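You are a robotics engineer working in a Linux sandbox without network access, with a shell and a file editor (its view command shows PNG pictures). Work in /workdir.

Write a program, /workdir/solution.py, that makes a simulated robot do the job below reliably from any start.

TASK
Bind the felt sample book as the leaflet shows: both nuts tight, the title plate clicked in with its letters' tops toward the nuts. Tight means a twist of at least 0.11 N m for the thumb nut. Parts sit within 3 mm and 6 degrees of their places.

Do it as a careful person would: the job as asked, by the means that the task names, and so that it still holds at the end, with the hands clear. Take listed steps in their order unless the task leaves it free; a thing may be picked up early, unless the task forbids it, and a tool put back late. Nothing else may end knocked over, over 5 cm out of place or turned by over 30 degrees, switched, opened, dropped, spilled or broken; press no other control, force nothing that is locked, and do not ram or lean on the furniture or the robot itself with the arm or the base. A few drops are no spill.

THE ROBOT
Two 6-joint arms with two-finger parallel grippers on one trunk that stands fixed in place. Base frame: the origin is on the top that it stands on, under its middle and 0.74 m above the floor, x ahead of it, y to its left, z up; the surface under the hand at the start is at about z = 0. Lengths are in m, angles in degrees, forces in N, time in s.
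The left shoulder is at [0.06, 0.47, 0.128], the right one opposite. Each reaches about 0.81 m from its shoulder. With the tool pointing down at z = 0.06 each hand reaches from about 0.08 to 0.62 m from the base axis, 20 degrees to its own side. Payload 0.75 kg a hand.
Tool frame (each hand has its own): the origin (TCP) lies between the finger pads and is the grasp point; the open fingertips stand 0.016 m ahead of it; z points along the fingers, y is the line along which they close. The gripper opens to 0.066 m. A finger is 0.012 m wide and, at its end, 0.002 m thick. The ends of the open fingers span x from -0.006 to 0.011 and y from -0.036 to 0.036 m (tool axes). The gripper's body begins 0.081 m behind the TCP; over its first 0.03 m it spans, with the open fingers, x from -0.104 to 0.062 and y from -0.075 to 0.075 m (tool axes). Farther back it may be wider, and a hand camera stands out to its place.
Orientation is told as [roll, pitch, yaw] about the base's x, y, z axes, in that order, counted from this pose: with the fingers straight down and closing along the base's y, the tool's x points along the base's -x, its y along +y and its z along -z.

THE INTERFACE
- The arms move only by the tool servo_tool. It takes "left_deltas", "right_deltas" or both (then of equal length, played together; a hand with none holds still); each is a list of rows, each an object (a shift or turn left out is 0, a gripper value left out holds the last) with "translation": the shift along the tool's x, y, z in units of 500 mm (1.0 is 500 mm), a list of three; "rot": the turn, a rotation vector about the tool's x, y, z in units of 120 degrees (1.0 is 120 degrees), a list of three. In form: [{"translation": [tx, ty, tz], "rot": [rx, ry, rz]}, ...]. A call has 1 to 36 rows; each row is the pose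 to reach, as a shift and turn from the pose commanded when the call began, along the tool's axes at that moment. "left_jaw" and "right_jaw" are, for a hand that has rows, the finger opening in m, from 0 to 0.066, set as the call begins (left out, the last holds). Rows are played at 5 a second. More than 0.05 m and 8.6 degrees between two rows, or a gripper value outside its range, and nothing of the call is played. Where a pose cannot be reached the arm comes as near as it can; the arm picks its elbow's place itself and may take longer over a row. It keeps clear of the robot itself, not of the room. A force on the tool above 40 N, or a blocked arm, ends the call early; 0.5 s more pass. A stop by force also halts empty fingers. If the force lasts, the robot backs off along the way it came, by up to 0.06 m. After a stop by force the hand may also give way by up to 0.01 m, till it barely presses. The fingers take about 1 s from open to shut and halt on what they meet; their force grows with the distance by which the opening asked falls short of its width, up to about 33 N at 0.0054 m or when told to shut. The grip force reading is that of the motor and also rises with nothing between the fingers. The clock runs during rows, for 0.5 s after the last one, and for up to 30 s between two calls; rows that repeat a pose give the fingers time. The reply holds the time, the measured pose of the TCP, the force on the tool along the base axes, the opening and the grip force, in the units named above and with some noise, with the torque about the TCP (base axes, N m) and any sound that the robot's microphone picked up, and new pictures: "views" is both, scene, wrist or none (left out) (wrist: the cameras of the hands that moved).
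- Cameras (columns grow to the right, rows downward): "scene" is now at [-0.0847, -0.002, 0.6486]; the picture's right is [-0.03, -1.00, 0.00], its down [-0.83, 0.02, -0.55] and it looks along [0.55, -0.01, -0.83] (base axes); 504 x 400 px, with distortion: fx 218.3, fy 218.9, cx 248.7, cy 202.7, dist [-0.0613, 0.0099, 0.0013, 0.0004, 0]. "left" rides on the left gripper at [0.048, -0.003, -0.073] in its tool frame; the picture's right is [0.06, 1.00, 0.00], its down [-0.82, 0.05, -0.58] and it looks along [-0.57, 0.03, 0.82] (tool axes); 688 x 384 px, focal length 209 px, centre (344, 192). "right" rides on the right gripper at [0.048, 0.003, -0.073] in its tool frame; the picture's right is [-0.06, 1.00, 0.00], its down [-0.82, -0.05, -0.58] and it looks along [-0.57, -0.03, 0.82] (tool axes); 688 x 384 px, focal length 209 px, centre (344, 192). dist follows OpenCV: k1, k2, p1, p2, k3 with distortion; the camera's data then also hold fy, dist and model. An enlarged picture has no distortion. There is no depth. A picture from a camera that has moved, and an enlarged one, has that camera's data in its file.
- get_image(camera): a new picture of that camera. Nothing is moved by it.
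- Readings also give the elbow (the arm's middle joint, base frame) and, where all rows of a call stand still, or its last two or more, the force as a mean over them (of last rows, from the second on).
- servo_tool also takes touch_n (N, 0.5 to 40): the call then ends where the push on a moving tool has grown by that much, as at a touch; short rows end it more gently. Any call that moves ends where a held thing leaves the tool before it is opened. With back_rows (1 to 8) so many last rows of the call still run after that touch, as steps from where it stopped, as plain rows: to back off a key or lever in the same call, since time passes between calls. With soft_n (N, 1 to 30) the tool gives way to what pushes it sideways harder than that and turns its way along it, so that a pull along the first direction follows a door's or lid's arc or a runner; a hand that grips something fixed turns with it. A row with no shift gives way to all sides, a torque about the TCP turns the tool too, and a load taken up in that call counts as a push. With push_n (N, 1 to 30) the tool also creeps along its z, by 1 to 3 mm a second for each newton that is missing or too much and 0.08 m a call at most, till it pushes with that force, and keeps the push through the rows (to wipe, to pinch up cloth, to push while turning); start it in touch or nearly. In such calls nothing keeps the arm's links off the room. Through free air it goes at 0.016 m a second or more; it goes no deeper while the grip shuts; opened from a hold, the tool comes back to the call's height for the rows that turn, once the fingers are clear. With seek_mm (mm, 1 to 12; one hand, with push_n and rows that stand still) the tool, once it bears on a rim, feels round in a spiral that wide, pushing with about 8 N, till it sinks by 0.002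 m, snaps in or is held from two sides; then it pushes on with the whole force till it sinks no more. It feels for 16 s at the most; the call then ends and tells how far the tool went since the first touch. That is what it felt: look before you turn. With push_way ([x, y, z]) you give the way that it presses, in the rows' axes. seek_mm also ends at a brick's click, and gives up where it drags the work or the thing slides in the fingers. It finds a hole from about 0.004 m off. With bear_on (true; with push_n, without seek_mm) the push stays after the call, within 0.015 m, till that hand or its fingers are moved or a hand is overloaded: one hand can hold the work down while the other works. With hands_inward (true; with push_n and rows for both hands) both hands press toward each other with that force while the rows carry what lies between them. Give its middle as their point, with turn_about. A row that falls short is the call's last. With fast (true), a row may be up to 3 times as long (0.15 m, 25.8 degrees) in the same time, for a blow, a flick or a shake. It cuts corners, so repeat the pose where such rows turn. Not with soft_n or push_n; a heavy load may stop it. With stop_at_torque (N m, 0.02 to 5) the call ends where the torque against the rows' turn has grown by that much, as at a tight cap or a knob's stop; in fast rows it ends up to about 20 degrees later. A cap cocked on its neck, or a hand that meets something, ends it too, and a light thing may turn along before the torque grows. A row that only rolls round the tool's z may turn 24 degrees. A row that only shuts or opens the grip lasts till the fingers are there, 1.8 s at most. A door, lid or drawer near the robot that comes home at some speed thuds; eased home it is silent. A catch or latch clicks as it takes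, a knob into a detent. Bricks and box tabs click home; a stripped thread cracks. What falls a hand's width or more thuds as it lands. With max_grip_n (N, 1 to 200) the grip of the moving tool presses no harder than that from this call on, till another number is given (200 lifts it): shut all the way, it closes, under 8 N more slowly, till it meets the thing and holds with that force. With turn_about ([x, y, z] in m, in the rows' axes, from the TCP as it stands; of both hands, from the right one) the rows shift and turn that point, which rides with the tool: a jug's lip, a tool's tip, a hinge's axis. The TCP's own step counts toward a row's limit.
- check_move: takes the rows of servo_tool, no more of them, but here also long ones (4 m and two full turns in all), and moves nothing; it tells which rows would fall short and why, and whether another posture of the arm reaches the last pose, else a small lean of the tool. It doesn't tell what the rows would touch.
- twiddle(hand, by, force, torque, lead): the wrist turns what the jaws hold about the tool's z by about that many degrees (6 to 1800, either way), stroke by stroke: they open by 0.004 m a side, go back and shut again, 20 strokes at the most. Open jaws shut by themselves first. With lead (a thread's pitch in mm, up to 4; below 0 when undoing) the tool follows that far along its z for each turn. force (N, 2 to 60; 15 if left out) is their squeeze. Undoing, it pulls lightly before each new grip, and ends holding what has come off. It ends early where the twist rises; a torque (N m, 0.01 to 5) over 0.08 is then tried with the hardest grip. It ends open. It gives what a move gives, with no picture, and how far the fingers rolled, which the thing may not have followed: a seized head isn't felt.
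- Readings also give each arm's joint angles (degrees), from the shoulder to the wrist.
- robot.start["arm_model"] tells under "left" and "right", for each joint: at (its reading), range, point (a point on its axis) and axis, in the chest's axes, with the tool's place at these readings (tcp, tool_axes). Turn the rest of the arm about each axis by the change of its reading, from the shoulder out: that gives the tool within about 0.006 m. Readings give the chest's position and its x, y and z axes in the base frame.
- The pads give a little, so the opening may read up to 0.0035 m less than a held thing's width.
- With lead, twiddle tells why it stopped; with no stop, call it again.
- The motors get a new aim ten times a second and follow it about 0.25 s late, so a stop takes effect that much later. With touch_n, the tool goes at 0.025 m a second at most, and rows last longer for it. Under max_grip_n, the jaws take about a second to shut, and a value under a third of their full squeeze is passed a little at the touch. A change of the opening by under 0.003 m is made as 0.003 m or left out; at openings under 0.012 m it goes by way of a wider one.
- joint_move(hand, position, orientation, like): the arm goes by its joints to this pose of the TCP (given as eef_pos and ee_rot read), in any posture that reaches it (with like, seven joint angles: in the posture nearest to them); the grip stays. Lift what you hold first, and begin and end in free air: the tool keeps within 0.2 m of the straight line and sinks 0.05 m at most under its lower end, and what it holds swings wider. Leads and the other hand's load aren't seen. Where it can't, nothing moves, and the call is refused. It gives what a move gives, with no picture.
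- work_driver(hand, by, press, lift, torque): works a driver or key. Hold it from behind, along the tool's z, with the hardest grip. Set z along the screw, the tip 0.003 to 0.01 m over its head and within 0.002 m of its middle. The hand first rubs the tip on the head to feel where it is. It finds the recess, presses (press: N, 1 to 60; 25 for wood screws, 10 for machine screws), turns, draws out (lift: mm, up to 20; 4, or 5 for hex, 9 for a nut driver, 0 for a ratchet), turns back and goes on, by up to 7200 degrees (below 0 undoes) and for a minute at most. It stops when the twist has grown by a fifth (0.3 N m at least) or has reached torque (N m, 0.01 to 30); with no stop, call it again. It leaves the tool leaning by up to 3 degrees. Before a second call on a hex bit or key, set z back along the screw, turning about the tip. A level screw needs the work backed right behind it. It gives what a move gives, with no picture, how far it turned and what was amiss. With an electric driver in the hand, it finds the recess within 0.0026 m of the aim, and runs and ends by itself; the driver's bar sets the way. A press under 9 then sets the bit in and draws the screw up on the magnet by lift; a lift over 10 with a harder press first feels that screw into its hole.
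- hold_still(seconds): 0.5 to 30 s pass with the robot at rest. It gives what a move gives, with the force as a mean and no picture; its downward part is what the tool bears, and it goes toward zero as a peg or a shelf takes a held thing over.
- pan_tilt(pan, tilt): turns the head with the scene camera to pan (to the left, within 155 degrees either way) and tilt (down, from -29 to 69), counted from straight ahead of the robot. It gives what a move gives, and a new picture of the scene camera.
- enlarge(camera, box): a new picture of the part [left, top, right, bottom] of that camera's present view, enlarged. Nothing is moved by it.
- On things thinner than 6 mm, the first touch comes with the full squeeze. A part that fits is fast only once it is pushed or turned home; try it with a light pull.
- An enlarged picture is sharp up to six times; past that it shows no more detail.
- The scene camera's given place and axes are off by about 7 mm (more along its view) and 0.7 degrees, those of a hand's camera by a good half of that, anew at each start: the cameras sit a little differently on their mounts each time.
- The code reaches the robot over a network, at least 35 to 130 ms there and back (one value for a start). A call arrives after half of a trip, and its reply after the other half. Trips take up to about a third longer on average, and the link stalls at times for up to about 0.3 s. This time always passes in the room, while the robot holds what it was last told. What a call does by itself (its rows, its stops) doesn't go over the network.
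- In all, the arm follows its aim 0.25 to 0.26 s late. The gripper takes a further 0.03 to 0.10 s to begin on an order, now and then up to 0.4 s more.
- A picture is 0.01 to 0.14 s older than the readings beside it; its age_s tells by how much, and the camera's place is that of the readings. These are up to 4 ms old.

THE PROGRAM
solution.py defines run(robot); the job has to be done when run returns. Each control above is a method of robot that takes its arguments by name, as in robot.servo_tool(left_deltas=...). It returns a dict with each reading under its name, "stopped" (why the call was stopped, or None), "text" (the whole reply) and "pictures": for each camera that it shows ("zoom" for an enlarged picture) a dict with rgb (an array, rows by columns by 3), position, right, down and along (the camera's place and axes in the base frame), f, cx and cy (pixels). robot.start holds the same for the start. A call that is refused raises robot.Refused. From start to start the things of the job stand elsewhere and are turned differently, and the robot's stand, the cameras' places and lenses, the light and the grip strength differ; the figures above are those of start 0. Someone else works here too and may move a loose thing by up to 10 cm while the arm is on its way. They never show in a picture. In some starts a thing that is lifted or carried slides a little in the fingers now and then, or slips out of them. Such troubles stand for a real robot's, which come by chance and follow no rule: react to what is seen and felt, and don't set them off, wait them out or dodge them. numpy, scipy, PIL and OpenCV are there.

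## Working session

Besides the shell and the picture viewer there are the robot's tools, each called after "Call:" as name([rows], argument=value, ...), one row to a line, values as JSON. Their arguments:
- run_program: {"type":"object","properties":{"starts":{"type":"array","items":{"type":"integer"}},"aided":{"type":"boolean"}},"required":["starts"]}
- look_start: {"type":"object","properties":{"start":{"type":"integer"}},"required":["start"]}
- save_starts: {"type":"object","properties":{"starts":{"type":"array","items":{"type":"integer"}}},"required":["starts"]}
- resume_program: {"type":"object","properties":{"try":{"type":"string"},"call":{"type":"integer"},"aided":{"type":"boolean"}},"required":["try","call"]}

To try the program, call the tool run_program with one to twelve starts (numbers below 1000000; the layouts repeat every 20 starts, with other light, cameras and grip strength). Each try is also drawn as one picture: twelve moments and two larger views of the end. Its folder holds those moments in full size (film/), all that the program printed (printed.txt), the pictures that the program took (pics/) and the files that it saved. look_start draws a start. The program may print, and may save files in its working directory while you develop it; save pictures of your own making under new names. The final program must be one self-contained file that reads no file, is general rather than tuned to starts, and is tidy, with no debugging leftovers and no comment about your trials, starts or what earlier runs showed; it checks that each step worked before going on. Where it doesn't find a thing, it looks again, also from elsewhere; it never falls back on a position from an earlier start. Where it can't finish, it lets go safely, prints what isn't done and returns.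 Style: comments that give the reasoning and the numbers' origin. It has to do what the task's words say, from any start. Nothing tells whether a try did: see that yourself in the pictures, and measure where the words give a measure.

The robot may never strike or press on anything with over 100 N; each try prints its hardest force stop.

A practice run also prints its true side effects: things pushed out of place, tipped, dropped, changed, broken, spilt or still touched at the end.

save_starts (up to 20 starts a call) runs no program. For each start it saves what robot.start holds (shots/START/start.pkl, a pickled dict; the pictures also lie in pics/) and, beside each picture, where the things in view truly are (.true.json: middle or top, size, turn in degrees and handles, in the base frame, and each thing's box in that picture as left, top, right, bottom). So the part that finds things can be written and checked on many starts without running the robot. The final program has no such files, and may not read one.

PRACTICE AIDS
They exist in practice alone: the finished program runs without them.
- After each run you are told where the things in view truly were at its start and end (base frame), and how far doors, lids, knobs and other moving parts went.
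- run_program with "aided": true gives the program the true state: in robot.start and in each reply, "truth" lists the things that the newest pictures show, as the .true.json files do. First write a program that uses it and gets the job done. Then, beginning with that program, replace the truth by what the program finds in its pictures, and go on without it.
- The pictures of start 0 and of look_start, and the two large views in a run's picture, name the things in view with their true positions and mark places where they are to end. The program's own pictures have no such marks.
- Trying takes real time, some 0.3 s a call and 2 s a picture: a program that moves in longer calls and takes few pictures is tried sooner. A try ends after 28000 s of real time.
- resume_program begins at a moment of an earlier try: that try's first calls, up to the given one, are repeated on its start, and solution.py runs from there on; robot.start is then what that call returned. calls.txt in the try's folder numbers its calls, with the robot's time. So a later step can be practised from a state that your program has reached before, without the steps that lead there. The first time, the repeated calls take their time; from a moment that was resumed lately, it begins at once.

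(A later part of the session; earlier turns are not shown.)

```bash
cd /workdir; ls; wc -l src/*.py; cat build.sh; cat src/a_vision.py
```

```text
__pycache__
build.sh
pics
runs
shots
solution.py
src
start0
tools
  532 src/a_vision.py
  191 src/b_kit.py
  274 src/c_arm.py
  741 src/d_job.py
 1738 total
#!/bin/bash
cd /workdir
cat src/a_vision.py src/b_kit.py src/c_arm.py src/d_job.py > solution.py
if [ "$1" != final ]; then cat tools/tail.py $1 >> solution.py; fi
python -m py_compile solution.py
from contextlib import suppress
from functools import lru_cache
from itertools import product

import cv2
import numpy as np
from scipy.linalg import block_diag
from scipy.ndimage import gaussian_filter1d
from scipy.optimize import lsq_linear
from scipy.spatial import ConvexHull
from scipy.spatial.transform import Rotation

MM = 0.001
DEG = np.pi / 180
UP = np.array([0.0, 0.0, 1.0])
CAMERA = "camera"
WALL = 0.7


# ---------------------------------------------------------------- poses

def pose(rot=None, at=(0, 0, 0)):
    T = np.eye(4)
    if rot is not None:
        T[:3, :3] = rot
    T[:3, 3] = at
    return T


def turn(vector):
    return Rotation.from_rotvec(vector).as_matrix()


def turn_vector(rot):
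    return Rotation.from_matrix(rot).as_rotvec()


def inverse(T):
    return pose(T[:3, :3].T, -T[:3, :3].T @ T[:3, 3])


def apply(T, points):
    return np.asarray(points) @ T[:3, :3].T + T[:3, 3]


def unit(v):
    return v / np.maximum(np.linalg.norm(v, axis=-1, keepdims=True), 1e-12)


def nudged(T, step):
    """T shifted by step[:3] and turned by step[3:] about its own origin (outer axes)."""
    return pose(turn(step[3:]) @ T[:3, :3], T[:3, 3] + step[:3])


def gap(goal, now):
    """The step for which nudged(now, step) is goal."""
    return np.r_[goal[:3, 3] - now[:3, 3], turn_vector(goal[:3, :3] @ now[:3, :3].T)]


# ---------------------------------------------------------------- shapes

class Solid:
    """A convex piece of one colour, in mm; colour None only hides what is behind it.

    A flat piece may have upright holes, each given as (x, y, radius).
    """

    def __init__(self, corners, colour, edges=True, holes=()):
        self.corners = np.array(corners, float) * MM
        self.colour = None if colour is None else np.array(colour, float)
        self.holes = np.array(holes, float) * MM
        hull = ConvexHull(self.corners)
        self.planes, face = np.unique(hull.equations.round(7), axis=0, return_inverse=True)
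        face = face.ravel()
        found = []  # each edge: its two corners and the two faces that meet in it
        for i, (triangle, neighbours) in enumerate(zip(hull.simplices, hull.neighbors)):
            for k, j in enumerate(neighbours):
                if edges and colour is not None and face[i] < face[j]:
                    found.append([*np.delete(triangle, k), face[i], face[j]])
        faces = self.planes[:, 2].argmin(), self.planes[:, 2].argmax()
        for x, y, radius in self.holes:
            for z in (self.corners[:, 2].min(), self.corners[:, 2].max()):
                found += [[len(self.corners) + k, len(self.corners) + (k + 1) % 24, *faces] for k in range(24)]
                self.corners = np.vstack([self.corners, ring(x, y, z, radius, 24)])
        self.edges = np.array(found, int).reshape(-1, 4)


def ring(x, y, z, radius, sides):
    angles = np.arange(sides) * 2 * np.pi / sides
    return np.c_[x + radius * np.cos(angles), y + radius * np.sin(angles), np.full(sides, z)]


def box(xs, ys, zs, colour, **more):
    return Solid([(x, y, z) for x in xs for y in ys for z in zs], colour, **more)


def drum(x, y, profile, colour, sides=16, **more):
    """An upright round piece; profile lists (radius, height)."""
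    return Solid(np.vstack([ring(x, y, z, r, sides) for r, z in profile]), colour, **more)


def spread_of(shift, turning):
    """Covariance of a step, from standard deviations in mm and degrees (one each, or three)."""
    return np.diag(np.r_[np.broadcast_to(shift, 3) * MM, np.broadcast_to(turning, 3) * DEG] ** 2)


def turned_spread(spread, rot):
    both = block_diag(rot, rot)
    return both @ spread @ both.T


def at_least(spread, least):
    """The spread, widened wherever it is narrower than a diagonal one."""
    scale = np.sqrt(np.outer(np.diag(least), np.diag(least)))
    values, vectors = np.linalg.eigh(spread / scale)
    return (vectors * np.maximum(values, 1)) @ vectors.T * scale


class Thing:
    """Solids at a pose T that is known within `spread`.

    A thing that rides on another, or on the CAMERA, goes with it, and its spread counts from there.
    """

    def __init__(self, name, solids, T, spread=None, rides=None):
        self.name, self.solids, self.T, self.spread, self.rides = name, solids, T, spread, rides

    def shape(self):
        return np.vstack([solid.corners for solid in self.solids])

    def corners(self):
        return apply(self.T, self.shape())


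# ---------------------------------------------------------------- pictures

OPPONENTS = np.array([[1, -1, 0], [0.55, 0.55, -1.1]], np.float32)


def tones(rgb):
    """Log brightness and two hue ratios. A shadow changes the first and leaves the others."""
    light = rgb.mean(-1, keepdims=True) + 20
    return np.concatenate([np.log(light), rgb @ OPPONENTS.T / light], -1)


def contrasts(profiles):
    """The steps in brightness and hue along colour profiles, relative to each one's mean brightness."""
    steps = np.diff(profiles, axis=1) / (profiles.mean((1, 2), keepdims=True) + 20)
    return np.concatenate([steps.mean(-1, keepdims=True), steps @ OPPONENTS.T], -1)


class View:
    """A picture, its lens, and T, where the camera is believed to be (x right, y down)."""

    def __init__(self, picture, T):
        rgb = np.ascontiguousarray(picture["rgb"])
        self.f, self.centre = picture["f"], np.array([picture["cx"], picture["cy"]]) - 0.5
        if "dist" in picture:
            K = np.array([[self.f, 0, self.centre[0]], [0, picture["fy"], self.centre[1]], [0, 0, 1]])
            plain = np.array([[self.f, 0, self.centre[0]], [0, self.f, self.centre[1]], [0, 0, 1]])
            rgb = cv2.undistort(rgb, K, np.array(picture["dist"], float), None, plain)
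        self.rgb, self.T = rgb.astype(np.float32), T
        self.size = np.array(rgb.shape[1::-1])
        self.blurred = {}

    def smooth(self, scale):
        if scale not in self.blurred:
            self.blurred[scale] = cv2.GaussianBlur(self.rgb, (0, 0), 0.7 * scale)
        return self.blurred[scale]

    def project(self, points):
        local = apply(inverse(self.T), points)
        return local[..., :2] / np.maximum(local[..., 2:], 1e-6) * self.f + self.centre

    def rays(self, pixels):
        flat = (np.asarray(pixels, float) - self.centre) / self.f
        return np.concatenate([flat, np.ones_like(flat[..., :1])], -1) @ self.T[:3, :3].T

    def on_level(self, pixels, z):
        rays = self.rays(pixels)
        return self.T[:3, 3] + rays * (z - self.T[2, 3]) / rays[..., 2:]

    def blur(self, thing):
        """By how many pixels a thing's edges may be off."""
        size = np.linalg.norm(thing.corners() - thing.T[:3, 3], axis=1).mean()
        variance = np.linalg.eigvalsh(thing.spread[:3, :3] + thing.spread[3:, 3:] * size ** 2)[-1]
        return self.f * np.sqrt(variance) / np.linalg.norm(thing.T[:3, 3] - self.T[:3, 3])

    def holds(self, pixels, margin=0):
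        return np.all((pixels >= margin) & (pixels <= self.size - 1 - margin), axis=-1)


def camera_pose(picture):
    axes = np.column_stack([picture["right"], picture["down"], picture["along"]])
    return pose(Rotation.from_matrix(axes).as_matrix(), picture["position"])


def sample(image, pixels):
    flat = np.asarray(pixels, np.float32).reshape(-1, 2)
    rows = -(-len(flat) // 1000)
    padded = np.zeros((rows * 1000, 2), np.float32)
    padded[:len(flat)] = flat
    out = cv2.remap(image, padded.reshape(rows, 1000, 2), None, cv2.INTER_LINEAR,
                    borderMode=cv2.BORDER_REPLICATE)
    return out.reshape(rows * 1000, -1)[:len(flat)].reshape(*np.shape(pixels)[:-1], -1)


def render(view, things, pixels):
    """Colour, depth and index of the thing that the model shows at these pixels.

    The colour is NaN where it is unknown: on the robot and beyond the model.
    """
    shape = pixels.shape[:-1]
    pixels = pixels.reshape(-1, 2)
    rays = view.rays(pixels)
    depth = np.full(len(rays), np.inf)
    colour = np.full((len(rays), 3), np.nan)
    owner = np.full(len(rays), -1)
    u, v = pixels.T.copy()
    for index, thing in enumerate(things):
        to_camera = inverse(view.T) @ thing.T
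        eye = apply(inverse(thing.T), view.T[:3, 3])
        for solid in thing.solids:
            local = apply(to_camera, solid.corners)
            if local[:, 2].max() < 0.005:
                continue
            flat = local[:, :2] / np.maximum(local[:, 2:], 1e-4) * view.f + view.centre
            low, high = flat.min(0), flat.max(0)
            near = np.flatnonzero((u >= low[0]) & (u <= high[0]) & (v >= low[1]) & (v <= high[1]))
            if not len(near):
                continue
            normals = solid.planes[:, :3] @ thing.T[:3, :3].T
            slope = rays[near] @ normals.T
            with np.errstate(divide="ignore", invalid="ignore"):
                t = -(solid.planes[:, :3] @ eye + solid.planes[:, 3]) / slope
            entries = np.where(slope < 0, t, -np.inf)
            face = entries.argmax(1)
            enter = entries.max(1)
            leave = np.where(slope > 0, t, np.inf).min(1)
            hit = (enter < leave) & (enter > 0) & (enter < depth[near])
            # Light comes from above: upright faces show about two thirds as bright.
            shade = 0.65 + 0.35 * np.clip(normals[face, 2], 0, 1)
            for x, y, radius in solid.holes:
                way = (rays[near] @ thing.T[:3, :3])[:, :2]
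                enters, leaves = (np.linalg.norm(eye[:2] + way * d[:, None] - [x, y], axis=1) < radius
                                  for d in (enter, leave))
                hit &= ~(enters & leaves)
                shade[enters], enter[enters] = WALL, leave[enters]
            near = near[hit]
            depth[near], owner[near] = enter[hit], index
            colour[near] = np.nan if solid.colour is None else shade[hit, None] * solid.colour
    return colour.reshape(*shape, 3), depth.reshape(shape), owner.reshape(shape)


def outline(view, thing, spacing):
    """Points on the outlines of a thing's solids, their edges' directions (its own axes), and weights."""
    eye = apply(inverse(thing.T), view.T[:3, 3])
    starts, ends, tags = [], [], []
    for number, solid in enumerate(thing.solids):
        facing = solid.planes[:, :3] @ eye + solid.planes[:, 3] > 0
        edges = solid.edges[facing[solid.edges[:, 2]] != facing[solid.edges[:, 3]]]
        starts.append(solid.corners[edges[:, 0]])
        ends.append(solid.corners[edges[:, 1]])
        tags.append(np.c_[np.full(len(edges), number), edges[:, :2]])
    starts, ends, tags = np.concatenate(starts), np.concatenate(ends), np.concatenate(tags)
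    # Cut every edge into 1 mm bits, then keep one bit for each `spacing` pixels.
    counts = np.ceil(np.linalg.norm(ends - starts, axis=1) / MM).astype(int)
    edge = np.repeat(np.arange(len(counts)), counts)
    share = (np.arange(len(edge)) - np.repeat(np.cumsum(counts) - counts, counts) + 0.5) / counts[edge]
    bit = (ends - starts)[edge] / counts[edge, None]
    points = starts[edge] + share[:, None] * (ends - starts)[edge]
    pixels = view.project(apply(thing.T, points))
    length = np.linalg.norm(view.project(apply(thing.T, points + bit)) - pixels, axis=1)
    length = np.where(view.holds(pixels, 2), np.minimum(length, spacing), 0)
    keep = np.diff(np.floor(np.cumsum(length) / spacing), prepend=0) > 0
    return points[keep], unit(bit[keep]), np.c_[tags[edge], share][keep]


class Edges:
    """The model's edges, looked for in a picture.

    Across each edge the model's colour profile is slid along the picture's, so that
    neighbouring edges and side faces are allowed for. Steps are scale / 2 pixels, and
    score holds the correlation for up to reach * scale pixels either way.
    """

    def __init__(self, view, things, wanted, scale, reach):
        self.view, self.step, self.slide = view, scale / 2, int(2 * reach)
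        parts = [(things[i].T, i, *outline(view, things[i], 3.5 + 1.5 * scale)) for i in wanted]
        index = np.concatenate([np.full(len(p), i) for _, i, p, _, _ in parts])
        tags = np.concatenate([p for _, _, _, _, p in parts])
        world = np.concatenate([apply(T, p) for T, _, p, _, _ in parts])
        ahead = np.concatenate([apply(T, p + d * 1e-4) for T, _, p, d, _ in parts])
        pixels = view.project(world)
        tangent = unit(view.project(ahead) - pixels)
        normal = tangent[:, ::-1] * [1, -1]

        def across(steps, sideways=0.0):
            return (pixels + sideways * tangent)[:, None] + steps[:, None] * normal[:, None]

        half = 8
        steps = (np.arange(-half, half) + 0.5) * self.step
        # The two profiles beside a point differ at corners, where an edge has no one normal.
        colour = render(view, things, np.stack([across(steps, -1.2), across(steps, 1.2)]))[0]
        depth = render(view, things, across(np.array([-0.02, 0.02])))[1].min(1)
        model = tones(colour.mean(0))
        jump = model[:, half] - model[:, half - 1]
        use = (np.isfinite(model).all((1, 2)) & view.holds(across(steps[[0, -1]])).all(1)
               & (depth > apply(inverse(view.T), world)[:, 2] - 0.7 * MM)
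               & (np.abs(colour[0] - colour[1]).max(2).mean(1) < 6)
               & (np.linalg.norm(jump, axis=1) > 0.12))
        pixels, tangent, normal, jump = pixels[use], tangent[use], normal[use], jump[use]
        self.index, self.points, self.tags = index[use], world[use], tags[use]
        self.pixels, self.normal = pixels, normal
        self.score = np.zeros((len(pixels), 2 * self.slide + 1))
        if not len(pixels):
            return
        # Where the hue changes, brightness gets little say, as shadows lie beside most parts.
        say = np.ones_like(jump)[:, None]
        say[:, 0, 0] = np.clip(1.1 - 3 * np.linalg.norm(jump[:, 1:], axis=1), 0.3, 1)
        model = contrasts(gaussian_filter1d(colour.mean(0)[use], 1.9, axis=1, mode="nearest")) * say
        steps = (np.arange(-half - self.slide, half + self.slide) + 0.5) * self.step
        seen = np.mean([sample(view.smooth(scale), across(steps, s)) for s in (-1.5, 0, 1.5)], axis=0)
        window = np.hanning(2 * half + 1)[1:-1]
        seen = np.lib.stride_tricks.sliding_window_view(contrasts(seen) * say, len(window), axis=1)
        power = np.einsum("nwc,nwc,w->n", model, model, window)[:, None]
        # The added power keeps faint grain from correlating as well as a real edge.
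        self.score = np.einsum("nscw,nwc,w->ns", seen, model, window) / np.sqrt(
            power * (np.einsum("nscw,nscw,w->ns", seen, seen, window) + 0.04 * power))

    def slopes(self, about):
        """How far each edge moves across itself (pixels) for a step of its thing about a point."""
        local = apply(inverse(self.view.T), self.points)
        flat = local[:, :2] / local[:, 2:]
        shift = np.c_[self.normal, -np.sum(self.normal * flat, axis=1)] * self.view.f / local[:, 2:]
        shift = shift @ self.view.T[:3, :3].T
        return np.c_[shift, np.cross(self.points - about, shift)]

    def vote(self, slopes, mean, spread):
        """The step, from a normal prior, that most edges agree with (cross-entropy search)."""
        random = np.random.default_rng(0)
        gain = np.pad(np.clip(self.score - 0.5, 0, None), ((0, 0), (1, 1)))
        rows = np.arange(len(gain))
        stiffness = np.linalg.inv(spread)
        best, cloud = mean[None], spread
        for count in (1500, 500, 500, 300, 300, 300):
            tries = best[random.integers(len(best), size=count)]
            tries = np.vstack([best, tries + random.standard_normal((count, 6)) @ np.linalg.cholesky(cloud).T])
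            columns = np.rint(tries @ slopes.T / self.step).astype(int) + self.slide + 1
            worth = gain[rows, columns.clip(0, gain.shape[1] - 1)].sum(1)
            worth -= 0.5 * np.einsum("ni,ij,nj->n", tries - mean, stiffness, tries - mean)
            best = tries[np.argsort(-worth)[:25]]
            cloud = 0.4 * np.cov(best.T) + 0.1 * cloud
        return best[0]

    def peaks(self, expected):
        """Each edge's offset (pixels) and correlation at its best peak near the expected offset."""
        offsets = np.arange(-self.slide, self.slide + 1) * self.step
        near = self.score - ((offsets - expected[:, None]) / (12 * self.step)) ** 2
        inner = self.score[:, 1:-1]
        summit = (inner >= self.score[:, :-2]) & (inner >= self.score[:, 2:])
        best = np.where(summit, near[:, 1:-1], -9).argmax(1) + 1
        rows = np.arange(len(best))
        before, peak, after = (self.score[rows, best + k] for k in (-1, 0, 1))
        fine = np.clip(0.5 * (after - before) / np.maximum(2 * peak - before - after, 1e-6), -1, 1)
        return offsets[best] + fine * self.step, np.where(summit[rows, best - 1], peak, 0)


def fit(view, things, free, levels, camera=None, marks=()):
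    """Move the free things, and the camera if its spread is given, onto the picture's edges.

    marks are things that stay put and tell where the camera is. levels lists (scale, reach)
    from coarse to fine. Returns the last edges, with how well each was met, and the
    covariance that is left (the camera's block first).
    """
    blocks = ([] if camera is None else [view]) + free
    stiffness = np.linalg.inv(block_diag(*[camera if b is view else b.spread for b in blocks]))
    believed = [b.T.copy() for b in blocks]
    riders = [[t for t in things if t.rides == (CAMERA if b is view else b)] for b in blocks]
    # A step of the camera moves all that does not ride on it, the other way.
    sways = np.array([[(t is b or t in own) - (b is view) for t in things] for b, own in zip(blocks, riders)])
    wanted = [i for i, t in enumerate(things) if t in free or t in marks or t.rides in free and t.spread is not None]
    for scale, reach in levels:
        edges = Edges(view, things, wanted, scale, reach)
        slopes = np.hstack([edges.slopes(b.T[:3, 3]) * sway[edges.index, None] for b, sway in zip(blocks, sways)])
        mean = np.concatenate([gap(T, b.T) for T, b in zip(believed, blocks)])
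        wide = len(blocks) == 1 and reach > 4
        step = edges.vote(slopes, mean, np.linalg.inv(stiffness)) if wide else 0 * mean
        for k in range(8):
            if k % 3 == 0:
                offsets, peak = edges.peaks(slopes @ step)
            miss = offsets - slopes @ step
            noise = scale * max(0.4, 0.7 ** k * reach / 4)
            # Neighbouring points share their errors, so four of them count as one.
            weight = np.clip((peak - 0.55) / 0.25, 0, 1) / (1 + (miss / noise / 2) ** 2) ** 2 / noise ** 2 / 4
            information = slopes.T @ (slopes * weight[:, None]) + stiffness
            step = np.linalg.solve(information, slopes.T @ (weight * offsets) + stiffness @ mean)
        before = [b.T for b in blocks]
        for b, own in zip(blocks, step.reshape(-1, 6)):
            b.T = nudged(b.T, own)
        for b, T, own in zip(blocks, before, riders):
            carry = b.T @ inverse(T)
            believed = [carry @ was if other in own else was for was, other in zip(believed, blocks)]
            for thing in own:
                thing.T = carry @ thing.T
    edges.miss, edges.peak, edges.offsets = offsets - slopes @ step, peak, offsets
    edges.met = (peak > 0.7) & (np.abs(edges.miss) < 1.2 * scale)
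    return edges, np.linalg.inv(information)


def coarse_levels(blur):
    """The levels that catch edges lying off by a standard deviation of `blur` pixels."""
    scale = np.clip(blur / 4, 1, 6)
    return [] if blur < 2 else [(scale, 10)] + [(scale / 2, 4)] * int(scale > 2)


def level_pose(at, yaw=0.0):
    return pose(turn(UP * yaw), at)


def from_above(centre, pixel, side):
    """An empty, square view straight down on a point from far up, x to the right."""
    return View({"rgb": np.zeros((side, side, 3)), "f": 5 / pixel, "cx": side / 2, "cy": side / 2},
                pose(np.diag([1.0, -1.0, -1.0]), centre + 5 * UP))


def all_pixels(view):
    return np.stack(np.meshgrid(*map(np.arange, view.size)), -1).astype(float)


def unlike(seen, colour):
    """How badly tones match a colour, up to 9. Brightness counts least, as shadows change it."""
    return np.minimum(np.sum(((seen - tones(colour)) / [0.35, 0.13, 0.2]) ** 2, axis=-1), 9)


def true_tones(view, things, pixels):
    """The picture's tones at these pixels, with its exposure and colour cast taken out."""
    grid = all_pixels(view)[::8, ::8]
    ratio = render(view, things, grid)[0] / (sample(view.rgb, grid) + 1)
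    known = np.isfinite(ratio[..., 0])
    return tones((sample(view.rgb, pixels) + 1) * (np.median(ratio[known], axis=0) if known.any() else 1))


def presence(view, things, thing):
    """The share of a thing's visible face that looks more like it than like what lies behind it."""
    flat = view.project(thing.corners())
    pixels = np.stack(np.meshgrid(*np.linspace(flat.min(0), flat.max(0), 60).T), -1).reshape(-1, 2)
    pixels = pixels[view.holds(pixels)]
    own, _, owner = render(view, things, pixels)
    behind = render(view, [t for t in things if t is not thing], pixels)[0]
    telling = (owner == things.index(thing)) & (unlike(tones(own), behind) > 2)
    if telling.sum() < 30:
        return 0.0
    seen = true_tones(view, things, pixels[telling])
    return np.mean(unlike(seen, own[telling]) < unlike(seen, behind[telling]))


def dark_shift(view, points, span):
    """The shift, up to span each way, that lays these points nearest to the outline of what is dark."""
    dark = cv2.threshold(view.smooth(1).mean(-1).astype(np.uint8), 0, 1, cv2.THRESH_OTSU)[1]
    distance = sum(cv2.distanceTransform(side, cv2.DIST_L2, 3) for side in (dark, 1 - dark))
    shifts = np.stack(np.meshgrid(*[np.linspace(-span, span, 25)] * 3), -1).reshape(-1, 1, 3)
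    return shifts[sample(distance, view.project(points + shifts)).mean((1, 2)).argmin(), 0]


def likely_places(view, others, part, near, allowed):
    """Where the part, laid flat, would explain the picture better than the other things do.

    Gives up to three (point that its middle is seen against, yaw), the best first.
    """
    pixel = 1.5 * MM
    ground = from_above(near, pixel, 340)
    points = ground.on_level(all_pixels(ground), near[2])
    pixels = view.project(points)
    expected = render(view, others, pixels)[0]
    usable = view.holds(pixels) & np.isfinite(expected[..., 0]) & allowed(points)
    seen = true_tones(view, others, pixels)
    misfit = np.nan_to_num(unlike(seen, expected))
    sketch = from_above(part.middle, pixel, 101)
    pattern = render(sketch, [Thing("", part.solids, np.eye(4))], all_pixels(sketch))[0]
    colours = np.unique([solid.colour for solid in part.solids], axis=0)
    gains = [((misfit - unlike(seen, colour)) * usable).astype(np.float32) for colour in colours]
    masks = [np.isclose(pattern, colour, atol=1).all(-1).astype(np.float32) for colour in colours]
    yaws = np.arange(0, 360, part.yaw_step)
    scores = np.array([sum(cv2.filter2D(gain, -1, cv2.warpAffine(mask, turning, mask.shape))
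                           for gain, mask in zip(gains, masks))
                       for turning in (cv2.getRotationMatrix2D(tuple(sketch.centre), yaw, 1) for yaw in yaws.tolist())])
    best, found = scores.max(0) / np.sum(masks) * allowed(points), []
    while len(found) < 3 and best.max() > 1.2:
        row, column = np.unravel_index(best.argmax(), best.shape)
        found.append((points[row, column], yaws[scores[:, row, column].argmax()] * DEG, best.max()))
        best[np.linalg.norm(points - points[row, column], axis=-1) < 0.8 * part.width] = 0
    return found


def ways_to_lie(view, others, part, place, yaw):
    """The poses in which the part could rest where it is seen, each as (worth, pose, spread)."""
    own = part.shape() - part.middle
    xs, ys, _ = np.linspace(own.min(0), own.max(0), 30).T
    footprint = view.project(place + np.array([(x, y, 0) for x in xs for y in ys]) @ turn(UP * yaw).T)
    behind = view.T[2, 3] + view.rays(footprint)[:, 2] * render(view, others, footprint)[1]
    # It rests on the lowest or the highest of what is under it; a rail takes up a twentieth of a page.
    floors = np.unique(np.percentile(np.clip(behind, 0, 0.05), [10, 96], method="nearest").round(3))
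    ways = []
    for (worth, tilt, spread), heading, floor in product(part.postures, part.look_alike, floors):
        rot = turn(UP * (yaw + heading)) @ turn(tilt)
        at = view.on_level(view.project(place), floor - (own @ rot[2]).min())
        ways.append((worth, pose(rot, at - rot @ part.middle), spread))
    return ways


def weigh(view, others, part, ways):
    """Fit each way to a picture. Edges that are met add to its worth and missed ones take from it."""
    weighed = []
    for worth, T, spread in ways:
        trial = Thing(part.name, part.solids, T, spread)
        edges, after = fit(view, others + [trial], [trial], coarse_levels(view.blur(trial)) + [(1.5, 3), (1, 3)])
        # The next picture's camera is itself a little off.
        weighed.append((worth + 2 * edges.met.sum() - len(edges.met), trial.T,
                        np.diag(np.minimum(np.diag(spread), np.diag(after + spread_of(1, 2))))))
    weighed.sort(key=lambda way: -way[0])
    return [way for way in weighed if way[0] > weighed[0][0] - 35]


def clearance(one, other):
    """A lower bound for the distance between two things, from their solids' face planes."""
    def gaps(thing, facing):
        corners = apply(inverse(thing.T) @ facing.T, facing.shape())
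        firsts = np.cumsum([0] + [len(solid.corners) for solid in facing.solids[:-1]])
        return np.array([np.minimum.reduceat(corners @ solid.planes[:, :3].T + solid.planes[:, 3], firsts).max(1)
                         for solid in thing.solids])
    return np.maximum(gaps(one, other), gaps(other, one).T).min()
```

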